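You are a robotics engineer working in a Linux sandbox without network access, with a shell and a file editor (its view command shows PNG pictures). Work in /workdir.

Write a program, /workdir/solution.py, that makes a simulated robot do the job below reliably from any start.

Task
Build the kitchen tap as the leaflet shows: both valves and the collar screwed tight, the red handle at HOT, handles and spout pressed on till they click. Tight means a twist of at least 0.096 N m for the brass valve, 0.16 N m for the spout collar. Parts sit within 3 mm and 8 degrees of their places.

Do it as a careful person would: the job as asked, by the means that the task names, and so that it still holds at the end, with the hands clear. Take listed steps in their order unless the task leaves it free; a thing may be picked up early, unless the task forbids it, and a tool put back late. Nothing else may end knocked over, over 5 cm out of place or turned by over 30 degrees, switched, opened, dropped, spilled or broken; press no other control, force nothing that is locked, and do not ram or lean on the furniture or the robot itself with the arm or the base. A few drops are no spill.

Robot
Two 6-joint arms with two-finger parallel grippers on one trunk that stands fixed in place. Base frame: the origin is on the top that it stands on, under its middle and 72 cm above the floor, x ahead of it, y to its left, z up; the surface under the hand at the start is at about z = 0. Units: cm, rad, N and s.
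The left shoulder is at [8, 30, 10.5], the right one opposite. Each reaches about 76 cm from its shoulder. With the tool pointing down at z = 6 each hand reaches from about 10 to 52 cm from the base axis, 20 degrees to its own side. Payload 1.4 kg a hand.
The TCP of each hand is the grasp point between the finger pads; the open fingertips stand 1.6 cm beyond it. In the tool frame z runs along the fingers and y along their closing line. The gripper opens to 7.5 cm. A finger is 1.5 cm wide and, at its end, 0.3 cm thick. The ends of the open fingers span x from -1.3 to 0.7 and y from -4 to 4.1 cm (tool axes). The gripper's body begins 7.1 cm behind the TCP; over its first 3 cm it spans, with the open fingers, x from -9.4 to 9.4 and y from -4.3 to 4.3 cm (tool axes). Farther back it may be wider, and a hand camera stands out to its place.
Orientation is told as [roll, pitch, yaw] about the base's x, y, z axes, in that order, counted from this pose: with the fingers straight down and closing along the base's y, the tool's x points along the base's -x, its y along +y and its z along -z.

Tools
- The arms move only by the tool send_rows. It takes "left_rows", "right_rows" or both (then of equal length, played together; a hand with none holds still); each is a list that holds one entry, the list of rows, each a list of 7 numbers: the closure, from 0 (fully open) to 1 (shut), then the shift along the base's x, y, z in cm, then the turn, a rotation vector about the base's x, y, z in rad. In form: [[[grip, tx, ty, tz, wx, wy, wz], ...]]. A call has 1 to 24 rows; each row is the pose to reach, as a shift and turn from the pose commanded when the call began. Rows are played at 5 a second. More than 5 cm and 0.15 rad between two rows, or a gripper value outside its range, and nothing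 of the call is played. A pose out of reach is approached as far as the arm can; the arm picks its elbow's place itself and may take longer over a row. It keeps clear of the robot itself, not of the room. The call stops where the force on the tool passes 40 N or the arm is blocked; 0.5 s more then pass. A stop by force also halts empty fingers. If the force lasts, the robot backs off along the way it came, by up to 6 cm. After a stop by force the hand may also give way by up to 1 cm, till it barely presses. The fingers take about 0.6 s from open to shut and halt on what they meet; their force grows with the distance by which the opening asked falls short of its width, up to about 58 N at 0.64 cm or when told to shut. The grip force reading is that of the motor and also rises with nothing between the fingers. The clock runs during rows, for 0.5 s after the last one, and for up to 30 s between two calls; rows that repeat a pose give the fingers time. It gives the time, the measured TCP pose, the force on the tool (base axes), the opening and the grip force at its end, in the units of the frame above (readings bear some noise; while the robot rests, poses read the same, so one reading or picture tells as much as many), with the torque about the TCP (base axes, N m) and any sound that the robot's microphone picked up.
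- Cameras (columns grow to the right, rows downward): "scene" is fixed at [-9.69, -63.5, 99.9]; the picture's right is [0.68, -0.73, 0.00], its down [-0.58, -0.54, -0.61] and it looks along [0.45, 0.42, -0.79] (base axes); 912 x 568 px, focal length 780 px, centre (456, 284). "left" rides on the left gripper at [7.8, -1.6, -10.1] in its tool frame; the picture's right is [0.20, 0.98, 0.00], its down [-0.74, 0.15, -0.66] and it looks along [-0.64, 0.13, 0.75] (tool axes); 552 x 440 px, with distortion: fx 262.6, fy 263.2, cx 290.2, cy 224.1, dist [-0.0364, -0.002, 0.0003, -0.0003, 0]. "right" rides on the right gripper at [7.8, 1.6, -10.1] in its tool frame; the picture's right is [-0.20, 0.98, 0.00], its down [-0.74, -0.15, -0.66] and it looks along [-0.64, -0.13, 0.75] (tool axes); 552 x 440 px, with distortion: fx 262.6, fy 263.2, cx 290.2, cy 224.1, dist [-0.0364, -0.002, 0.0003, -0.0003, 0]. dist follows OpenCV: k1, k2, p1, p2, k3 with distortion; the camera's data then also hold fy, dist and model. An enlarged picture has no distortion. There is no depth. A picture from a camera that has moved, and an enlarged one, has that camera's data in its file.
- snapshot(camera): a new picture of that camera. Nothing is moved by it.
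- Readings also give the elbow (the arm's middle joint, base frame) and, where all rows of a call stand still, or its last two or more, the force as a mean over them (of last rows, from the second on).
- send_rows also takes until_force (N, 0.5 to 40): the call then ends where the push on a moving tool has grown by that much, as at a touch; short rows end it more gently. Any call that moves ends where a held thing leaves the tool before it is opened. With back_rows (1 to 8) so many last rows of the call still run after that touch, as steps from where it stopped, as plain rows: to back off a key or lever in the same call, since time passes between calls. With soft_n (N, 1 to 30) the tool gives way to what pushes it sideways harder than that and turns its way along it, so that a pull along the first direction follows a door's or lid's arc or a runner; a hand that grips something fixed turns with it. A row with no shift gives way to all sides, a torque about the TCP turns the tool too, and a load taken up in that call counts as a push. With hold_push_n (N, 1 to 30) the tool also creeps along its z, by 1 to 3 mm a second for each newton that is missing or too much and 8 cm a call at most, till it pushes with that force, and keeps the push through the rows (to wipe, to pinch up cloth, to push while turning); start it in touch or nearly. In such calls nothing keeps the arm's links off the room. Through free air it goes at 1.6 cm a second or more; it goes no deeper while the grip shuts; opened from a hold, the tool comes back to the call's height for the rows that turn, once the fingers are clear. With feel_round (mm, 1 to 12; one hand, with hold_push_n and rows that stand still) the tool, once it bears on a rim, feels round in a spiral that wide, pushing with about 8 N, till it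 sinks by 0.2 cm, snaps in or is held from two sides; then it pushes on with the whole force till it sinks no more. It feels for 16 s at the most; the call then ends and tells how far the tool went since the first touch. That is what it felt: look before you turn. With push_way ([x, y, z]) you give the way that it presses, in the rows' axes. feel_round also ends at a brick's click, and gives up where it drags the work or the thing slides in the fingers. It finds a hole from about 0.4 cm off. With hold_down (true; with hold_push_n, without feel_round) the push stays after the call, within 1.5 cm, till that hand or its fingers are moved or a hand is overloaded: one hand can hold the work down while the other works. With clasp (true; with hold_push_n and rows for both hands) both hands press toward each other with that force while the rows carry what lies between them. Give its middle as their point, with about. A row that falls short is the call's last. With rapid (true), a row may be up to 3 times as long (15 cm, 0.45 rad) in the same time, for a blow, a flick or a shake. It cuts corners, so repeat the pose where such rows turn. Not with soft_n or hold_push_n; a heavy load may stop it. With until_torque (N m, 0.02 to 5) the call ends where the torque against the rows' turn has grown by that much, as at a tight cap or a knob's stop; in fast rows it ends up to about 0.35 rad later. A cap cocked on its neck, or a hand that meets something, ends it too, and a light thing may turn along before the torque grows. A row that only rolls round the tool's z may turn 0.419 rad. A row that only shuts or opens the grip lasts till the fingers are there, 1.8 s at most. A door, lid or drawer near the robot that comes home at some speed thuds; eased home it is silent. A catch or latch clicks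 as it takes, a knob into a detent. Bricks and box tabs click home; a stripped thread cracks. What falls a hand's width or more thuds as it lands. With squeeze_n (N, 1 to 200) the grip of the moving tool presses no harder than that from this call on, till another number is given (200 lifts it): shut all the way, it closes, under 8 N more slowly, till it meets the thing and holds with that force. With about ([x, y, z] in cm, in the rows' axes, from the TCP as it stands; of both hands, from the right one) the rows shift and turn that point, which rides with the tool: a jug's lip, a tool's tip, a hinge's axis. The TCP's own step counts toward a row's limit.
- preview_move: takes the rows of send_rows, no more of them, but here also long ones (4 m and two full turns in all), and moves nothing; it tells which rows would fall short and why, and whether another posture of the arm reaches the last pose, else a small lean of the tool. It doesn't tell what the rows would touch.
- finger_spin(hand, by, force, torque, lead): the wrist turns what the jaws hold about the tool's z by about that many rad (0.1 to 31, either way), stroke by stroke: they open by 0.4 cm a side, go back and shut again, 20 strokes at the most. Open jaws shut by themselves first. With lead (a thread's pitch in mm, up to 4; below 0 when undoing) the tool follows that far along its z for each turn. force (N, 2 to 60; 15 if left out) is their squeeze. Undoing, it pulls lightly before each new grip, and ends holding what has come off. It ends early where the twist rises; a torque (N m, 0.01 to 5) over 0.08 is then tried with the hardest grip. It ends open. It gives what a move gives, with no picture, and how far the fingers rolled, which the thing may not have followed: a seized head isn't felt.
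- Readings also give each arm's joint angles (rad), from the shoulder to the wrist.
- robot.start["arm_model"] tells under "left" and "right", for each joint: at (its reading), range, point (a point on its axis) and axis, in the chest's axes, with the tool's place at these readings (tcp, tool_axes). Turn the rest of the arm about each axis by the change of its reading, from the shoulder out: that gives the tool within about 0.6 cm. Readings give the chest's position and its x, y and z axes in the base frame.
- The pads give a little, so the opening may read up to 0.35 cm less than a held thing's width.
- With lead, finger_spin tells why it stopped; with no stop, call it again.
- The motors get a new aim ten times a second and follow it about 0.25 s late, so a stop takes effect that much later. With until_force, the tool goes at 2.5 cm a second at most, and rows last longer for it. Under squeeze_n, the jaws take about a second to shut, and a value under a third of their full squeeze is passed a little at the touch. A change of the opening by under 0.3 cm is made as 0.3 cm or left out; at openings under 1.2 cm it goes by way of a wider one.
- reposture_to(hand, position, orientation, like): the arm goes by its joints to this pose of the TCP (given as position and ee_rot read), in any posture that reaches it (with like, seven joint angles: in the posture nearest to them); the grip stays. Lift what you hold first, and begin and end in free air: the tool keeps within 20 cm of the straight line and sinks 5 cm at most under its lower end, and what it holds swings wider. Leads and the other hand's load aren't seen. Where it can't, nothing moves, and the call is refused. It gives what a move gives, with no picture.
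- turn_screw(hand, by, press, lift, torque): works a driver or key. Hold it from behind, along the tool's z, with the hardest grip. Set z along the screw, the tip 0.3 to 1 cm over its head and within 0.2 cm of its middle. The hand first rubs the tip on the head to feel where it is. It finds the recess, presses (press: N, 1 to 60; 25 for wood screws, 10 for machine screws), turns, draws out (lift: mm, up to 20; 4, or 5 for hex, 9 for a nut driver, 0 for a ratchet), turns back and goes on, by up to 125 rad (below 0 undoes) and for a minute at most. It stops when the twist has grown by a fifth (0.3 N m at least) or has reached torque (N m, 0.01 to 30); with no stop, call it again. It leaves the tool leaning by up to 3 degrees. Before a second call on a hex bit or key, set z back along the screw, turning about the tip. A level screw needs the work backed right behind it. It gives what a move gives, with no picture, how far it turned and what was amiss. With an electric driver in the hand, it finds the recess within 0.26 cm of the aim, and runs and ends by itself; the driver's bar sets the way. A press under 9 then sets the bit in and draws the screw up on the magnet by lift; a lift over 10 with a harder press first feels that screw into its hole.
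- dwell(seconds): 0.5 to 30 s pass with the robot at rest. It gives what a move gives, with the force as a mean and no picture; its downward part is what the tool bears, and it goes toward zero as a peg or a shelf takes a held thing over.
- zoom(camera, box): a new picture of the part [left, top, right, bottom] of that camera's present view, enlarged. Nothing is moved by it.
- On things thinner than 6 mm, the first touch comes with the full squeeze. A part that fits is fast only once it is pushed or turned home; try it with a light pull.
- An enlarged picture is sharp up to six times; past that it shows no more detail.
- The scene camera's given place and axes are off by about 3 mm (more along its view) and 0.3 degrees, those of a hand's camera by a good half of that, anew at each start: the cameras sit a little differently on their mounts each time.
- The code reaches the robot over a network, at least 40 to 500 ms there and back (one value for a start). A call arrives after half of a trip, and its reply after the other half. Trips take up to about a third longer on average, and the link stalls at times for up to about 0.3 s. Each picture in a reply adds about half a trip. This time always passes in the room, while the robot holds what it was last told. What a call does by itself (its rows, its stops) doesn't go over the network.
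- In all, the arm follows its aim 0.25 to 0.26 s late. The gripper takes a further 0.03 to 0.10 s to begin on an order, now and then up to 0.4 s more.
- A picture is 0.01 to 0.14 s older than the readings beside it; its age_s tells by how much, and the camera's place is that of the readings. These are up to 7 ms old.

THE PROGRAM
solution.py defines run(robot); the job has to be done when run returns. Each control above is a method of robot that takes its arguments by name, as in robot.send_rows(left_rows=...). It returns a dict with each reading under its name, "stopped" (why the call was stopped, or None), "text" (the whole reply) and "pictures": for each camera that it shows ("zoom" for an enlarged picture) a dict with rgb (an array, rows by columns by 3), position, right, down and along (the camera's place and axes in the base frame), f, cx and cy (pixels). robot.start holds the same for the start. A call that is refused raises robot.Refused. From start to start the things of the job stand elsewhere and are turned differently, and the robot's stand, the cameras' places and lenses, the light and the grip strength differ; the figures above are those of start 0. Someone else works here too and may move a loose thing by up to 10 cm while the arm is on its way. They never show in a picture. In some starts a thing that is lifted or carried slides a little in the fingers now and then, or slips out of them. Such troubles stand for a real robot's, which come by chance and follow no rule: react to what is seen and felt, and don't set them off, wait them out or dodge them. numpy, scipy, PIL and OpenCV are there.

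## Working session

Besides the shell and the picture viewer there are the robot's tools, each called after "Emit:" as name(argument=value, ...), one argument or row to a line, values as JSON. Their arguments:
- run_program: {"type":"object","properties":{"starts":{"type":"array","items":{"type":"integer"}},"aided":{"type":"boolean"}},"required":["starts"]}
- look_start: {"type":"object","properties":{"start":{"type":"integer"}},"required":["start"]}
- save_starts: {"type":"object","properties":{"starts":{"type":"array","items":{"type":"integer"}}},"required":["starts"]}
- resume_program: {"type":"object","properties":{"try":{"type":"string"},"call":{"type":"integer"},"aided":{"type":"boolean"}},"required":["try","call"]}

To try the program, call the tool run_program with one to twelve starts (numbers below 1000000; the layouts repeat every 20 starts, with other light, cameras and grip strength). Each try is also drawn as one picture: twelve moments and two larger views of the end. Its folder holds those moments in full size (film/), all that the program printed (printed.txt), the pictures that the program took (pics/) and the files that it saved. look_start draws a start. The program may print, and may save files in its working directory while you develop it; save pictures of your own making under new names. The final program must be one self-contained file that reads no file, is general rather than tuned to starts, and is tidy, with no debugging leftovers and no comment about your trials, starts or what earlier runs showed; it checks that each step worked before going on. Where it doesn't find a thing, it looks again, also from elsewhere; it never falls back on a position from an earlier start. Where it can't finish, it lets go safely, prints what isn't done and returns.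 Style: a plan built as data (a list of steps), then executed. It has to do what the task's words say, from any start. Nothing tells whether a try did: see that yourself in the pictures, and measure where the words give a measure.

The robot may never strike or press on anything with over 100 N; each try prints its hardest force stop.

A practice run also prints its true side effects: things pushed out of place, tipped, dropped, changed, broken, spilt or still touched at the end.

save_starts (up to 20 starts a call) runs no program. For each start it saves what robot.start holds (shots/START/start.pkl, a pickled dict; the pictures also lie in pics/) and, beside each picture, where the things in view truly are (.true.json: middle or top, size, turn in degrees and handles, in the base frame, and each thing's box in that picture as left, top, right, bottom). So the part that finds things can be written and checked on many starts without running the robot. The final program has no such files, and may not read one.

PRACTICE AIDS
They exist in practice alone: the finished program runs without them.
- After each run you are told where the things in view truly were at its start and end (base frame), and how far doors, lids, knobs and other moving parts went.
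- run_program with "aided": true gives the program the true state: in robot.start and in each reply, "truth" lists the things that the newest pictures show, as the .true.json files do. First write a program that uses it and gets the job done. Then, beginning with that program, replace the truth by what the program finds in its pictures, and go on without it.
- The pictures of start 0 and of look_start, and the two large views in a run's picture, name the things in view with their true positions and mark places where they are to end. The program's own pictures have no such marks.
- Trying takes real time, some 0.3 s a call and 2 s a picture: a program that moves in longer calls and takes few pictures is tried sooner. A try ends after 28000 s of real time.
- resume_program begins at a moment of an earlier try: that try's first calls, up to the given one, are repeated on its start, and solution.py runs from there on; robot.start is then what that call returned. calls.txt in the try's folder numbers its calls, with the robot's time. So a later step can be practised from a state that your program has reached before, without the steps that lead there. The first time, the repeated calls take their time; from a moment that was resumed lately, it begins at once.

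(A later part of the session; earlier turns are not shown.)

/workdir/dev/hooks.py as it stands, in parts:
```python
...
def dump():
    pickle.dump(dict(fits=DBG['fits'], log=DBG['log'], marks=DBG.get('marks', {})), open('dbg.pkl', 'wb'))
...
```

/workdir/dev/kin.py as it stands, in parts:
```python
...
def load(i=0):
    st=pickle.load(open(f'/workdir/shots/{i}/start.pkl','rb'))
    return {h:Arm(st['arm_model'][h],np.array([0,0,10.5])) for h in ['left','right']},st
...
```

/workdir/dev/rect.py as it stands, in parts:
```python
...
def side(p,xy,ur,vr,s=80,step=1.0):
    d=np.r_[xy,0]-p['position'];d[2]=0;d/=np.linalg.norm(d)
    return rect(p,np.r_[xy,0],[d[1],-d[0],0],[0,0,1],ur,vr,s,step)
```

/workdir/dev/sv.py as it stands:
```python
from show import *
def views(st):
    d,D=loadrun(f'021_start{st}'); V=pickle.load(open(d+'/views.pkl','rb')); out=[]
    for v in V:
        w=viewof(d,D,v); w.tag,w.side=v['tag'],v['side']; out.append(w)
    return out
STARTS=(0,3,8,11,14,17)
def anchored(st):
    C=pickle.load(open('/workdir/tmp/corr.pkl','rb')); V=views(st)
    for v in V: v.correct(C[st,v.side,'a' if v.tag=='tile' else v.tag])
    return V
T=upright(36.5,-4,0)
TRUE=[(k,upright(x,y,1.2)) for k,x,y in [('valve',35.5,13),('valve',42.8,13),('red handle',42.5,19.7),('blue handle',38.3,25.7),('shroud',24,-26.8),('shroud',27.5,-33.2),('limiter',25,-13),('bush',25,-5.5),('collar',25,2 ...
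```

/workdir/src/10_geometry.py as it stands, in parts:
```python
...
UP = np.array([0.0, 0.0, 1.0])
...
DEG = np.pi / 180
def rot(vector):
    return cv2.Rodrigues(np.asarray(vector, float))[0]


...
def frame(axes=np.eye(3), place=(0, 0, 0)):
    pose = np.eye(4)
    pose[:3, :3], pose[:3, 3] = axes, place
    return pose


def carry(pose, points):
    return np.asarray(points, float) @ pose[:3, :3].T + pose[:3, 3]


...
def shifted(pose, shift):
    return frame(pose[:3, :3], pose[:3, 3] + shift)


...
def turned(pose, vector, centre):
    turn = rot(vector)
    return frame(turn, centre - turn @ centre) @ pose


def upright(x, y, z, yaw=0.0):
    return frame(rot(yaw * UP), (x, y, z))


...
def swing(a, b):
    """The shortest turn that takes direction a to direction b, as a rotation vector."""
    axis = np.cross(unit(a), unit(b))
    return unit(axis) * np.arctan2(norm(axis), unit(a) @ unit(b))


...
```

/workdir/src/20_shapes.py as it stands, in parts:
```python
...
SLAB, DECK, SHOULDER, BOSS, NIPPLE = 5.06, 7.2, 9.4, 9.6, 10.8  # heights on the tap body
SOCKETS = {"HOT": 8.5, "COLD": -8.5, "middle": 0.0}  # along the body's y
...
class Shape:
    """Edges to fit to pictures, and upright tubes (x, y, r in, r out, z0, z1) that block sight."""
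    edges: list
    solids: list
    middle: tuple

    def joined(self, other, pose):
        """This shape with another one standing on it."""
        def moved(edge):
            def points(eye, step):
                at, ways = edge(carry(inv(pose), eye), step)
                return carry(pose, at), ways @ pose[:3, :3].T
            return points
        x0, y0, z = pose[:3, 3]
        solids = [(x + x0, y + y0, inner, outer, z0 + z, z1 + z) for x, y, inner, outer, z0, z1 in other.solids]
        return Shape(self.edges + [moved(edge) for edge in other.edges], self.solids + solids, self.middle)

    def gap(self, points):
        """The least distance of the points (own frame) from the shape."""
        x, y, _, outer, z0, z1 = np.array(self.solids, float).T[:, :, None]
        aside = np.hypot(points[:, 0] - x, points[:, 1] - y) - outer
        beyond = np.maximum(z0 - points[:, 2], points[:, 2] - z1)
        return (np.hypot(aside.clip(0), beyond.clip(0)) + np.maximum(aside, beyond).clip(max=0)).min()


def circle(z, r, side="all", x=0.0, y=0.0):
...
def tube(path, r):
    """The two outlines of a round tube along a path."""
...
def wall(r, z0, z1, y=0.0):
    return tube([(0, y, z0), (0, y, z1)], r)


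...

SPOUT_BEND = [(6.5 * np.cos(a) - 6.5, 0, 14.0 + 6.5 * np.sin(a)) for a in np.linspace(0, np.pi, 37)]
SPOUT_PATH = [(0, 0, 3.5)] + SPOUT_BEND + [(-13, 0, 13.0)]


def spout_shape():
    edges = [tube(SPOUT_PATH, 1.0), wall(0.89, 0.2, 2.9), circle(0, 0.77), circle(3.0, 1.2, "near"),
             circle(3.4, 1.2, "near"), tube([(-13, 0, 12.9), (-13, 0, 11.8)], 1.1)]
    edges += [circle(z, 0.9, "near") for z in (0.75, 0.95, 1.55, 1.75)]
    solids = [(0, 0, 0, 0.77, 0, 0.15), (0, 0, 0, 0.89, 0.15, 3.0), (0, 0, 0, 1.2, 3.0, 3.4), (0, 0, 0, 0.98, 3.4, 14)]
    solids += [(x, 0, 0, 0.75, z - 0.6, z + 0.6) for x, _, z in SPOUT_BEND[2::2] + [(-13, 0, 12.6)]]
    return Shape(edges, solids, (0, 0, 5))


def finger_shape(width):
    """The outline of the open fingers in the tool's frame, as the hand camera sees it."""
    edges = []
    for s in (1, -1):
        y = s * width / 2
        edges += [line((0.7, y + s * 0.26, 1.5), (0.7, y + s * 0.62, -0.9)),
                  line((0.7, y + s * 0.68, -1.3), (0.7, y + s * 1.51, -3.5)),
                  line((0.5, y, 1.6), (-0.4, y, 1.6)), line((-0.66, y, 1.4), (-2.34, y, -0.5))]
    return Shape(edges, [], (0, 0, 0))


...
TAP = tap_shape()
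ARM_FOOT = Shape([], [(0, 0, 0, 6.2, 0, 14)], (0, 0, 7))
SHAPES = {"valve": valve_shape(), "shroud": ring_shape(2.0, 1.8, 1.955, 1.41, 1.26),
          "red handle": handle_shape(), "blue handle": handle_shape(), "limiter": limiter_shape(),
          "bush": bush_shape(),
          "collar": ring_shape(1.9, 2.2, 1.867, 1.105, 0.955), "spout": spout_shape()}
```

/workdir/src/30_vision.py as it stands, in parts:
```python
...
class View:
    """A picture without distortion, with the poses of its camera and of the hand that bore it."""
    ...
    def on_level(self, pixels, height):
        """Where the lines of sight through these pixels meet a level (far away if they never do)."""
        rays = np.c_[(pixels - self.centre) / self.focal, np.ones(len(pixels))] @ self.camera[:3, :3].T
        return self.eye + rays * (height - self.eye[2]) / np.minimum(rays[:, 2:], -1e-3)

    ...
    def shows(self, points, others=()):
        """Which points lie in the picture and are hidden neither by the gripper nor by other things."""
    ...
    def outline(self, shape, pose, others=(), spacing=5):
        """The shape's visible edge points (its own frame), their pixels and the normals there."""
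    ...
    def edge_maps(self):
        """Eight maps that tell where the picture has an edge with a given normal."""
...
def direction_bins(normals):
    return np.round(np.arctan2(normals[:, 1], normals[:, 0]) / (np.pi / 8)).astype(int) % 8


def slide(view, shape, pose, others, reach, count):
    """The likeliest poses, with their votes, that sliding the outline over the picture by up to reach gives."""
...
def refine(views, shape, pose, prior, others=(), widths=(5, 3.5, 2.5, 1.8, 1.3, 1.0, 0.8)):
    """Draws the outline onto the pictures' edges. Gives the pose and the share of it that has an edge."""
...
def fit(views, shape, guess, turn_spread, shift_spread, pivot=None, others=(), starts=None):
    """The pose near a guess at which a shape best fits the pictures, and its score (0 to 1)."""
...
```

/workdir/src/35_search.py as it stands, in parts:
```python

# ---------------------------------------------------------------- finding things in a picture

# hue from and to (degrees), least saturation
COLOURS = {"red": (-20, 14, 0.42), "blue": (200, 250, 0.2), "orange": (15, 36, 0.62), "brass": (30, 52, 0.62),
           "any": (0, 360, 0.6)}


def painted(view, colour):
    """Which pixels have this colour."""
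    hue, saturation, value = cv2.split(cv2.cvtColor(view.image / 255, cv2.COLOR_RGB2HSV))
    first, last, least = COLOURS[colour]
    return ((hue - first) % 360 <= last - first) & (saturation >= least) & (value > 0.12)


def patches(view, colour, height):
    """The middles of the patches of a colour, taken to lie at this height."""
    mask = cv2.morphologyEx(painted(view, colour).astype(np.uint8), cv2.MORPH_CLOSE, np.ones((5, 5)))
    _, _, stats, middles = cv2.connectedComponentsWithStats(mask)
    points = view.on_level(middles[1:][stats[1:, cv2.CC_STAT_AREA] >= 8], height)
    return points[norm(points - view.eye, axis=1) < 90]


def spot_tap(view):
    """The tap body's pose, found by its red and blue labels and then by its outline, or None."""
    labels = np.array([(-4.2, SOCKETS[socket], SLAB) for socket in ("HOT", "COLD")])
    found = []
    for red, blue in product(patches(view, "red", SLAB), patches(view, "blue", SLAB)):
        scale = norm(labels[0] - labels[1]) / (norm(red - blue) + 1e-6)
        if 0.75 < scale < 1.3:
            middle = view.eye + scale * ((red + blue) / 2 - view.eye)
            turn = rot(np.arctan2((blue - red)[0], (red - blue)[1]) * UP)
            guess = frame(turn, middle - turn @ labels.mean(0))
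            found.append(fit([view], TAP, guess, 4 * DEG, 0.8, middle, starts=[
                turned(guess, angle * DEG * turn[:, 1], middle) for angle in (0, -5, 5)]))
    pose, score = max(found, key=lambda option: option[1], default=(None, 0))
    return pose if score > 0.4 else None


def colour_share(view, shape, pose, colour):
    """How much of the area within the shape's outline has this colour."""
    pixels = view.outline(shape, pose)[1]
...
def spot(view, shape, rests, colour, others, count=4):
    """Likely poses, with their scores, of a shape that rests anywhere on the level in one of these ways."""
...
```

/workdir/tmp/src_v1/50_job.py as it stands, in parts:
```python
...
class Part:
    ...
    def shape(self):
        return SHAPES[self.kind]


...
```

```bash
cd /workdir && cat > tmp/t22.py <<'E'
import sys,time; sys.path.insert(0,'dev')
from sv import *
COL={'valve':'brass','red handle':'red','blue handle':'blue','limiter':'orange','spout':'brass'}
FOOT=Shape([wall(1.0,3.5,5.5),wall(0.89,0.2,2.9),circle(0,0.77),circle(3.0,1.2,"near"),circle(3.4,1.2,"near")]+[circle(z,0.9,"near") for z in (0.75,0.95,1.55,1.75)],SHAPES['spout'].solids[:4],(0,0,1.5))
def feats(v,sh,p,o):
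    _,u,n=v.outline(sh,p,o); b=direction_bins(n); M=v.edge_maps()
    if len(u)<12: return 0,0,0
    def vote(off):
        x,y=np.round(u+off).astype(int).T+View.RIM; return M[b,y,x].mean()
    bg=np.mean([vote(r*np.array([np.cos(a),np.sin(a)])) for r in (8,14) for a in np.arange(8)*np.pi/4])
    full=View.__new__(View); full.__dict__.update(v.__dict__); full.shows=lambda P,o=():np.ones(len(P),bool)
    return vote(0),bg,len(u)/len(full.outline(sh,p)[0])
R=[]
for k in sys.argv[2:]:
    sh=SHAPES[k]; rests=[upright(0,0,1.2,a*DEG) for a in ((0,20,40) if k=='valve' else (0,))]
    if k=='spout':
        sh=FOOT; rests=[turned(shifted(frame(np.array([[0,0,1],[1,0,0],[0,1,0.]])),3.4*UP),a*DEG*UP,0*UP) for a in range(0,360,15)]
    for st in STARTS:
        for v in anchored(st):
            if v.tag=='tile' and v.centre[1]<400: continue
            for p,s in spot(v,sh,rests,COL.get(k),[(TAP,T)],6):
                c=carry(p,sh.middle); d,i=min((norm((c-carry(q,(FOOT if kk=='spout' else SHAPES[kk]).middle))[:2]),i) for i,(kk,q) in enumerate(TRUE))
                ok=TRUE[i][0]==k and d<1.2 and (k!='spout' or p[0,2]>.95)
                R.append(dict(k=k,ok=ok,near=TRUE[i][0] if d<2.5 else str(c[:2].round()),s=s,share=colour_share(v,sh,p,COL.get(k,'any')),f=feats(v,sh,p,[(TAP,T)]),dist=norm(c-v.eye),tag=v.tag[0],st=st,side=v.side[0],c=c))
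pickle.dump(R,open(sys.argv[1],'wb'))
E
(python3 tmp/t22.py tmp/r1.pkl valve 'red handle' 'blue handle' limiter bush &  python3 tmp/t22.py tmp/r2.pkl shroud collar spout; wait)
cat > tmp/t23.py <<'E'
import pickle,numpy as np
R=pickle.load(open('tmp/r1.pkl','rb'))+pickle.load(open('tmp/r2.pkl','rb'))
for k in dict.fromkeys(r['k'] for r in R):
    col=k not in('bush','shroud','collar')
    Q=[r for r in R if r['k']==k and r['dist']<50 and r['f'][2]>.8 and r['c'][0]<50 and ((r['share']>.08) if col else r['share']<.08)]
    if not col: Q=[r for r in Q if r['near'] not in('red handle','blue handle','limiter','valve','spout')]
    for tag in ('t','abcd'):
        m=lambda r:r['f'][0]-r['f'][1]
        t=sorted((r for r in Q if r['ok'] and r['tag'] in tag),key=m); f=sorted((r for r in Q if not r['ok'] and r['tag'] in tag),key=m)[::-1]
        print(k,tag,len(t),'true',' '.join(f"{m(r):.2f}/{r['s']:.2f}" for r in t[:4]),'med %.2f'%np.median([m(r) for r in t]),'| false',' '.join(f"{m(r):.2f}/{r['s']:.2f}:{r['near']}" for r in f[:4]))
E
python3 tmp/t23.py
```

```text
valve t 26 true 0.17/0.50 0.18/0.66 0.19/0.54 0.19/0.43 med 0.24 | false 0.16/0.28:[ 24. -15.] 0.14/0.33:[31.  9.] 0.13/0.31:limiter 0.13/0.27:limiter
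valve abcd 57 true 0.14/0.66 0.16/0.65 0.17/0.61 0.17/0.51 med 0.25 | false 0.29/0.46:limiter 0.28/0.44:limiter 0.20/0.32:[47. 22.] 0.19/0.41:[39. 14.]
red handle t 12 true 0.40/0.88 0.43/0.87 0.45/0.90 0.45/0.86 med 0.46 | false 
red handle abcd 15 true 0.43/0.63 0.46/0.61 0.48/0.78 0.49/0.60 med 0.57 | false 
blue handle t 1 true 0.39/0.87 med 0.39 | false 
blue handle abcd 9 true 0.43/0.59 0.47/0.64 0.48/0.72 0.49/0.60 med 0.49 | false 0.08/0.25:[39. 62.]
limiter t 18 true 0.40/0.66 0.42/0.71 0.42/0.67 0.43/0.73 med 0.45 | false 0.23/0.44:valve 0.20/0.45:valve 0.20/0.42:valve 0.20/0.40:valve
limiter abcd 25 true 0.44/0.82 0.45/0.81 0.45/0.84 0.45/0.88 med 0.51 | false 0.33/0.46:[40. 14.] 0.31/0.56:valve 0.30/0.46:valve 0.29/0.44:[40. 14.]
bush t 18 true 0.48/0.81 0.49/0.65 0.51/0.83 0.51/0.84 med 0.52 | false 0.30/0.44:collar 0.28/0.45:collar 0.28/0.36:collar 0.28/0.43:collar
bush abcd 23 true 0.37/0.63 0.39/0.60 0.41/0.63 0.44/0.64 med 0.55 | false 0.49/0.49:collar 0.48/0.54:collar 0.48/0.46:collar 0.46/0.59:collar
shroud t 3 true 0.29/0.64 0.32/0.66 0.35/0.67 med 0.32 | false 0.15/0.34:bush 0.14/0.38:collar 0.14/0.42:collar 0.13/0.34:collar
shroud abcd 9 true 0.37/0.65 0.38/0.57 0.38/0.64 0.39/0.65 med 0.41 | false 0.42/0.42:collar 0.41/0.38:collar 0.40/0.47:collar 0.37/0.40:collar
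collar t 18 true 0.26/0.47 0.27/0.72 0.28/0.68 0.28/0.48 med 0.31 | false 0.25/0.39:bush 0.24/0.44:bush 0.24/0.36:bush 0.24/0.41:bush
collar abcd 24 true 0.36/0.43 0.37/0.42 0.37/0.64 0.38/0.66 med 0.46 | false 0.43/0.38:shroud 0.40/0.48:bush 0.37/0.52:bush 0.37/0.45:bush
spout t 11 true 0.24/0.67 0.25/0.66 0.25/0.63 0.26/0.63 med 0.26 | false 0.13/0.34:valve 0.13/0.39:[37. 11.] 0.13/0.48:valve 0.12/0.40:valve
spout abcd 8 true 0.21/0.66 0.26/0.63 0.28/0.70 0.28/0.67 med 0.29 | false 0.26/0.24:[48. 26.] 0.25/0.33:[48. 26.] 0.24/0.45:valve 0.23/0.49:valve
```

```bash
cd /workdir && python3 - <<'E'
p='/workdir/src/20_shapes.py'; s=open(p).read()
a=s.index('SPOUT_BEND = '); b=s.index('def finger_shape')
s=s[:a]+'''SPOUT_BEND = [(6.5 * np.cos(a) - 6.5, 0, 14.0 + 6.5 * np.sin(a)) for a in np.linspace(0, np.pi, 37)]


def spout_foot_shape():
    edges = [wall(0.89, 0.2, 2.9), circle(0, 0.77), circle(3.0, 1.2, "near"), circle(3.4, 1.2, "near"), wall(1.0, 3.5, 5.5)]
    edges += [circle(z, 0.9, "near") for z in (0.75, 0.95, 1.55, 1.75)]
    solids = [(0, 0, 0, 0.77, 0, 0.15), (0, 0, 0, 0.89, 0.15, 3.0), (0, 0, 0, 1.2, 3.0, 3.4), (0, 0, 0, 0.98, 3.4, 5.5)]
    return Shape(edges, solids, (0, 0, 1.5))


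def spout_shape():
    foot = spout_foot_shape()
    edges = [tube([(0, 0, 5.5)] + SPOUT_BEND + [(-13, 0, 13.0)], 1.0), tube([(-13, 0, 12.9), (-13, 0, 11.8)], 1.1)]
    solids = [(0, 0, 0, 0.98, z, z + 2.9) for z in (5.4, 8.3, 11.2)]
    solids += [(x, 0, 0, 0.75, z - 0.6, z + 0.6) for x, _, z in SPOUT_BEND[2::2] + [(-13, 0, 12.6)]]
    return Shape(foot.edges + edges, foot.solids + solids, (0, 0, 5), 17.5)


'''+s[b:]
s=s.replace('''    middle: tuple

''','''    middle: tuple
    size: float = 5.0  # a picture of it should show this much to either side

''')
s=s.replace('''ARM_FOOT = Shape(''','''SPOUT_FOOT = spout_foot_shape()
SPOUT_GLINTS = Shape([tube(SPOUT_BEND[6:], r) for r in (0.15, 0.45, 0.75)], [], (-6.5, 0, 18))
ARM_FOOT = Shape(''')
open(p,'w').write(s)

p='/workdir/src/35_search.py'; s=open(p).read()
open(p,'w').write('''

# ---------------------------------------------------------------- finding things in a picture

# hue from and to (degrees), least saturation
COLOURS = {"red": (-20, 14, 0.42), "blue": (195, 260, 0.17), "orange": (15, 36, 0.62), "brass": (30, 52, 0.62)}


def painted(view, colour):
    """Which pixels have this colour."""
    hue, saturation, value = cv2.split(cv2.cvtColor(view.image / 255, cv2.COLOR_RGB2HSV))
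    first, last, least = COLOURS[colour]
    return ((hue - first) % 360 <= last - first) & (saturation >= least) & (value > 0.12)


def patches(view, colour, height):
    """The middles of the patches of a colour, taken to lie at this height."""
    mask = cv2.morphologyEx(painted(view, colour).astype(np.uint8), cv2.MORPH_CLOSE, np.ones((5, 5)))
    _, _, stats, middles = cv2.connectedComponentsWithStats(mask)
    points = view.on_level(middles[1:][stats[1:, cv2.CC_STAT_AREA] >= 12], height)
    return points[norm(points - view.eye, axis=1) < 70]


def has_colour(view, shape, pose, colour):
    """Whether the shape's area in the picture has this colour; with None, whether it is plain grey."""
    area = np.zeros(view.rgb.shape[:2], np.uint8)
    cv2.fillConvexPoly(area, cv2.convexHull(np.round(view.pixels(carry(pose, shape.rims()))).astype(np.int32)), 1)
    shares = {name: painted(view, name)[area > 0].sum() / (area.sum() + 1) for name in COLOURS}
    if colour:
        return shares[colour] > max(0.05, shares[{"red": "blue"}.get(colour, "red")])
    return max(shares["red"], shares["orange"], shares["brass"], shares["blue"] / 2) < 0.06


def contrast(view, shape, pose, others):
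    """By how much the picture's edges on the outline run along it rather than across it. Clutter has none."""
    _, pixels, normals = view.outline(shape, pose, others)
    (x, y), bins = np.round(pixels).astype(int).T + View.RIM, direction_bins(normals)
    maps = view.edge_maps()
    return float((maps[bins, y, x] - maps[(bins + 4) % 8, y, x]).sum() / (len(pixels) + 5))


def put_on_level(view, shape, pose, height):
    """Moves a pose along the line of sight till the shape's middle is at this height."""
    middle = carry(pose, shape.middle)
    return shifted(pose, view.on_level(view.pixels(middle[None]), height)[0] - middle)


def spot_tap(view, shape):
    """The tap body's pose and score, found by its red and blue labels and then by its outline."""
    labels = np.array([(-4.2, SOCKETS[socket], SLAB) for socket in ("HOT", "COLD")])
    found = [(None, 0.0)]
    for red, blue in product(patches(view, "red", SLAB), patches(view, "blue", SLAB)):
        scale = norm(labels[0] - labels[1]) / (norm(red - blue) + 1e-6)
        if 0.75 < scale < 1.3:
            middle = view.eye + scale * ((red + blue) / 2 - view.eye)
            turn = rot(np.arctan2((blue - red)[0], (red - blue)[1]) * UP)
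            guess = frame(turn, middle - turn @ labels.mean(0))
            if len(view.outline(shape, guess)[0]) > 100:
                starts = [turned(guess, angle * DEG * turn[:, 1], middle) for angle in (0, -5, 5)]
                found.append(fit([view], shape, guess, 4 * DEG, 0.8, middle, starts=starts))
    return max(found, key=lambda option: option[1])


def spot(view, shape, rests, colour, others):
    """Likely poses of a shape that rests anywhere on the level in one of these ways."""
    height = carry(rests[0], shape.middle)[2]
    if colour:
        places, reach = patches(view, colour, height), 1.8
    else:
        places, reach = view.on_level(np.array(list(product(range(25, 552, 45), range(25, 440, 45)))), height), 3.0
    places = places[(norm(places - view.eye, axis=1) < 52) & view.shows(places, others)]
    votes = []
    for place, rest in product(places, rests):
        votes += slide(view, shape, shifted(rest, place - carry(rest, shape.middle)), others, reach, 1)
    tried, found = [], []
    for guess, _ in sorted(votes, key=lambda option: -option[1]):
        guess = put_on_level(view, shape, guess, height)
        middle = carry(guess, shape.middle)
        in_sight = view.shows(carry(guess, shape.rims()), others).mean() > 0.8
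        if in_sight and len(tried) < 7 and all(norm(middle - other) > 1.5 for other in tried):
            tried.append(middle)
            prior = guess, middle, np.array([2, 2, 10]) * DEG, 0.5
            pose, score = refine([view], shape, guess, prior, others, (2.5, 1.8, 1.3, 1.0, 0.8))
            if score > 0.38 and contrast(view, shape, pose, others) > 0.1 and has_colour(view, shape, pose, colour):
                found.append(pose)
    return found
''')
p='/workdir/src/20_shapes.py'; s=open(p).read()
s=s.replace('''    def gap(self, points):''','''    def rims(self):
        """Points round both ends of all tubes."""
        return np.array([(x + outer * np.cos(a), y + outer * np.sin(a), z) for x, y, _, outer, *ends in self.solids
                         for z in ends for a in np.arange(8) * np.pi / 4])

    def gap(self, points):''')
open(p,'w').write(s)
E
cat > tmp/t22.py <<'E'
import sys,time; sys.path.insert(0,'dev')
from sv import *
COL={'valve':'brass','red handle':'red','blue handle':'blue','limiter':'orange','spout':'brass'}
for k in sys.argv[1:]:
    sh=SHAPES[k]; rests=[upright(0,0,1.2,a*DEG) for a in ((0,20,40) if k=='valve' else (0,))]
    if k=='spout':
        sh=SPOUT_FOOT; rests=[turned(shifted(frame(np.array([[0,0,1],[1,0,0],[0,1,0.]])),3.4*UP),a*DEG*UP,0*UP) for a in range(0,360,15)]
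    tr=[];fa=[];miss=[];t=time.time();n=0;sides=[]
    for st in STARTS:
        V=anchored(st)
        for v in V:
            if v.tag!='tile' and not(k=='shroud' and v.tag=='b') or v.tag=='tile' and v.centre[1]<400: continue
            got=set();n+=1
            for p in spot(v,sh,rests,COL.get(k),[(TAP,T)]):
                c=carry(p,sh.middle); d,i=min((norm((c-carry(q,(SPOUT_FOOT if kk=='spout' else SHAPES[kk]).middle))[:2]),i) for i,(kk,q) in enumerate(TRUE))
                ok=TRUE[i][0]==k and d<1.2 and (k!='spout' or p[0,2]>.95); m=round(contrast(v,sh,p,[(TAP,T)]),2)
                if ok: tr.append(m); got.add(i)
                else: fa.append((m,TRUE[i][0] if d<2.5 else str(c[:2].round())))
                if ok and k=='spout':
                    w=[w for w in V if w.side==v.side and w.tag=='a'][0]
                    sides.append([round(contrast(w,SPOUT_GLINTS,turned(p@upright(0,0,0,f),swing((p@upright(0,0,0,f))[:3,1]*(1 if f==0 else -1),UP),c),[(TAP,T)]),2) for f in (0,np.pi)])
            for i,(kk,q) in enumerate(TRUE):
                c=carry(q,sh.middle)
                if kk==k and i not in got and norm(c-v.eye)<50 and v.shows(carry(q,sh.rims()),[(TAP,T)]).all(): miss.append((st,v.side[0],v.tag[0],round(norm(c-v.eye))))
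    print(k,f'{(time.time()-t)/n:.2f}s',len(tr),sorted(tr)[:4],np.median(tr),'false',len(fa),sorted(fa)[::-1][:6],'miss',miss,sides)
E
(python3 tmp/t22.py valve 'red handle' 'blue handle' limiter bush > tmp/o1.txt &  python3 tmp/t22.py shroud collar spout > tmp/o2.txt; wait); cat tmp/o1.txt tmp/o2.txt
```

```text
valve 0.26s 26 [0.2, 0.2, 0.22, 0.23] 0.295 false 3 [(0.21, 'valve'), (0.18, 'spout'), (0.15, 'spout')] miss [] []
red handle 0.06s 12 [0.54, 0.57, 0.62, 0.62] 0.625 false 0 [] miss [] []
blue handle 0.06s 8 [0.52, 0.55, 0.58, 0.61] 0.645 false 0 [] miss [] []
limiter 0.13s 18 [0.51, 0.56, 0.56, 0.57] 0.65 false 20 [(0.33, 'valve'), (0.33, 'valve'), (0.32, 'valve'), (0.31, 'valve'), (0.3, 'valve'), (0.29, 'valve')] miss [] []
bush 0.63s 19 [0.58, 0.59, 0.59, 0.59] 0.66 false 14 [(0.43, 'collar'), (0.42, 'collar'), (0.39, 'collar'), (0.37, 'collar'), (0.37, 'collar'), (0.36, 'collar')] miss [] []
shroud 0.61s 12 [0.36, 0.4, 0.4, 0.43] 0.535 false 34 [(0.49, 'blue handle'), (0.46, 'blue handle'), (0.44, 'blue handle'), (0.44, 'blue handle'), (0.38, 'blue handle'), (0.34, 'collar')] miss [] []
collar 0.66s 18 [0.37, 0.39, 0.4, 0.4] 0.425 false 22 [(0.55, 'blue handle'), (0.45, 'blue handle'), (0.37, 'blue handle'), (0.36, 'bush'), (0.34, 'bush'), (0.34, 'bush')] miss [] []
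spout 0.94s 15 [0.11, 0.26, 0.28, 0.31] 0.36 false 13 [(0.26, '[37. 11.]'), (0.24, '[37. 11.]'), (0.23, 'valve'), (0.23, 'valve'), (0.22, '[37. 11.]'), (0.21, 'valve')] miss [] [[0.63, -0.0], [0.63, -0.0], [0.49, 0.0], [0.66, 0.01], [0.65, 0.04], [0.58, 0.0], [0.66, -0.04], [0.51, 0.0], [0.64, 0.06], [0.64, 0.06], [0.34, 0.0], [0.59, -0.01], [0.63, 0.0], [0.67, -0.04], [0.67, -0.04]]
```

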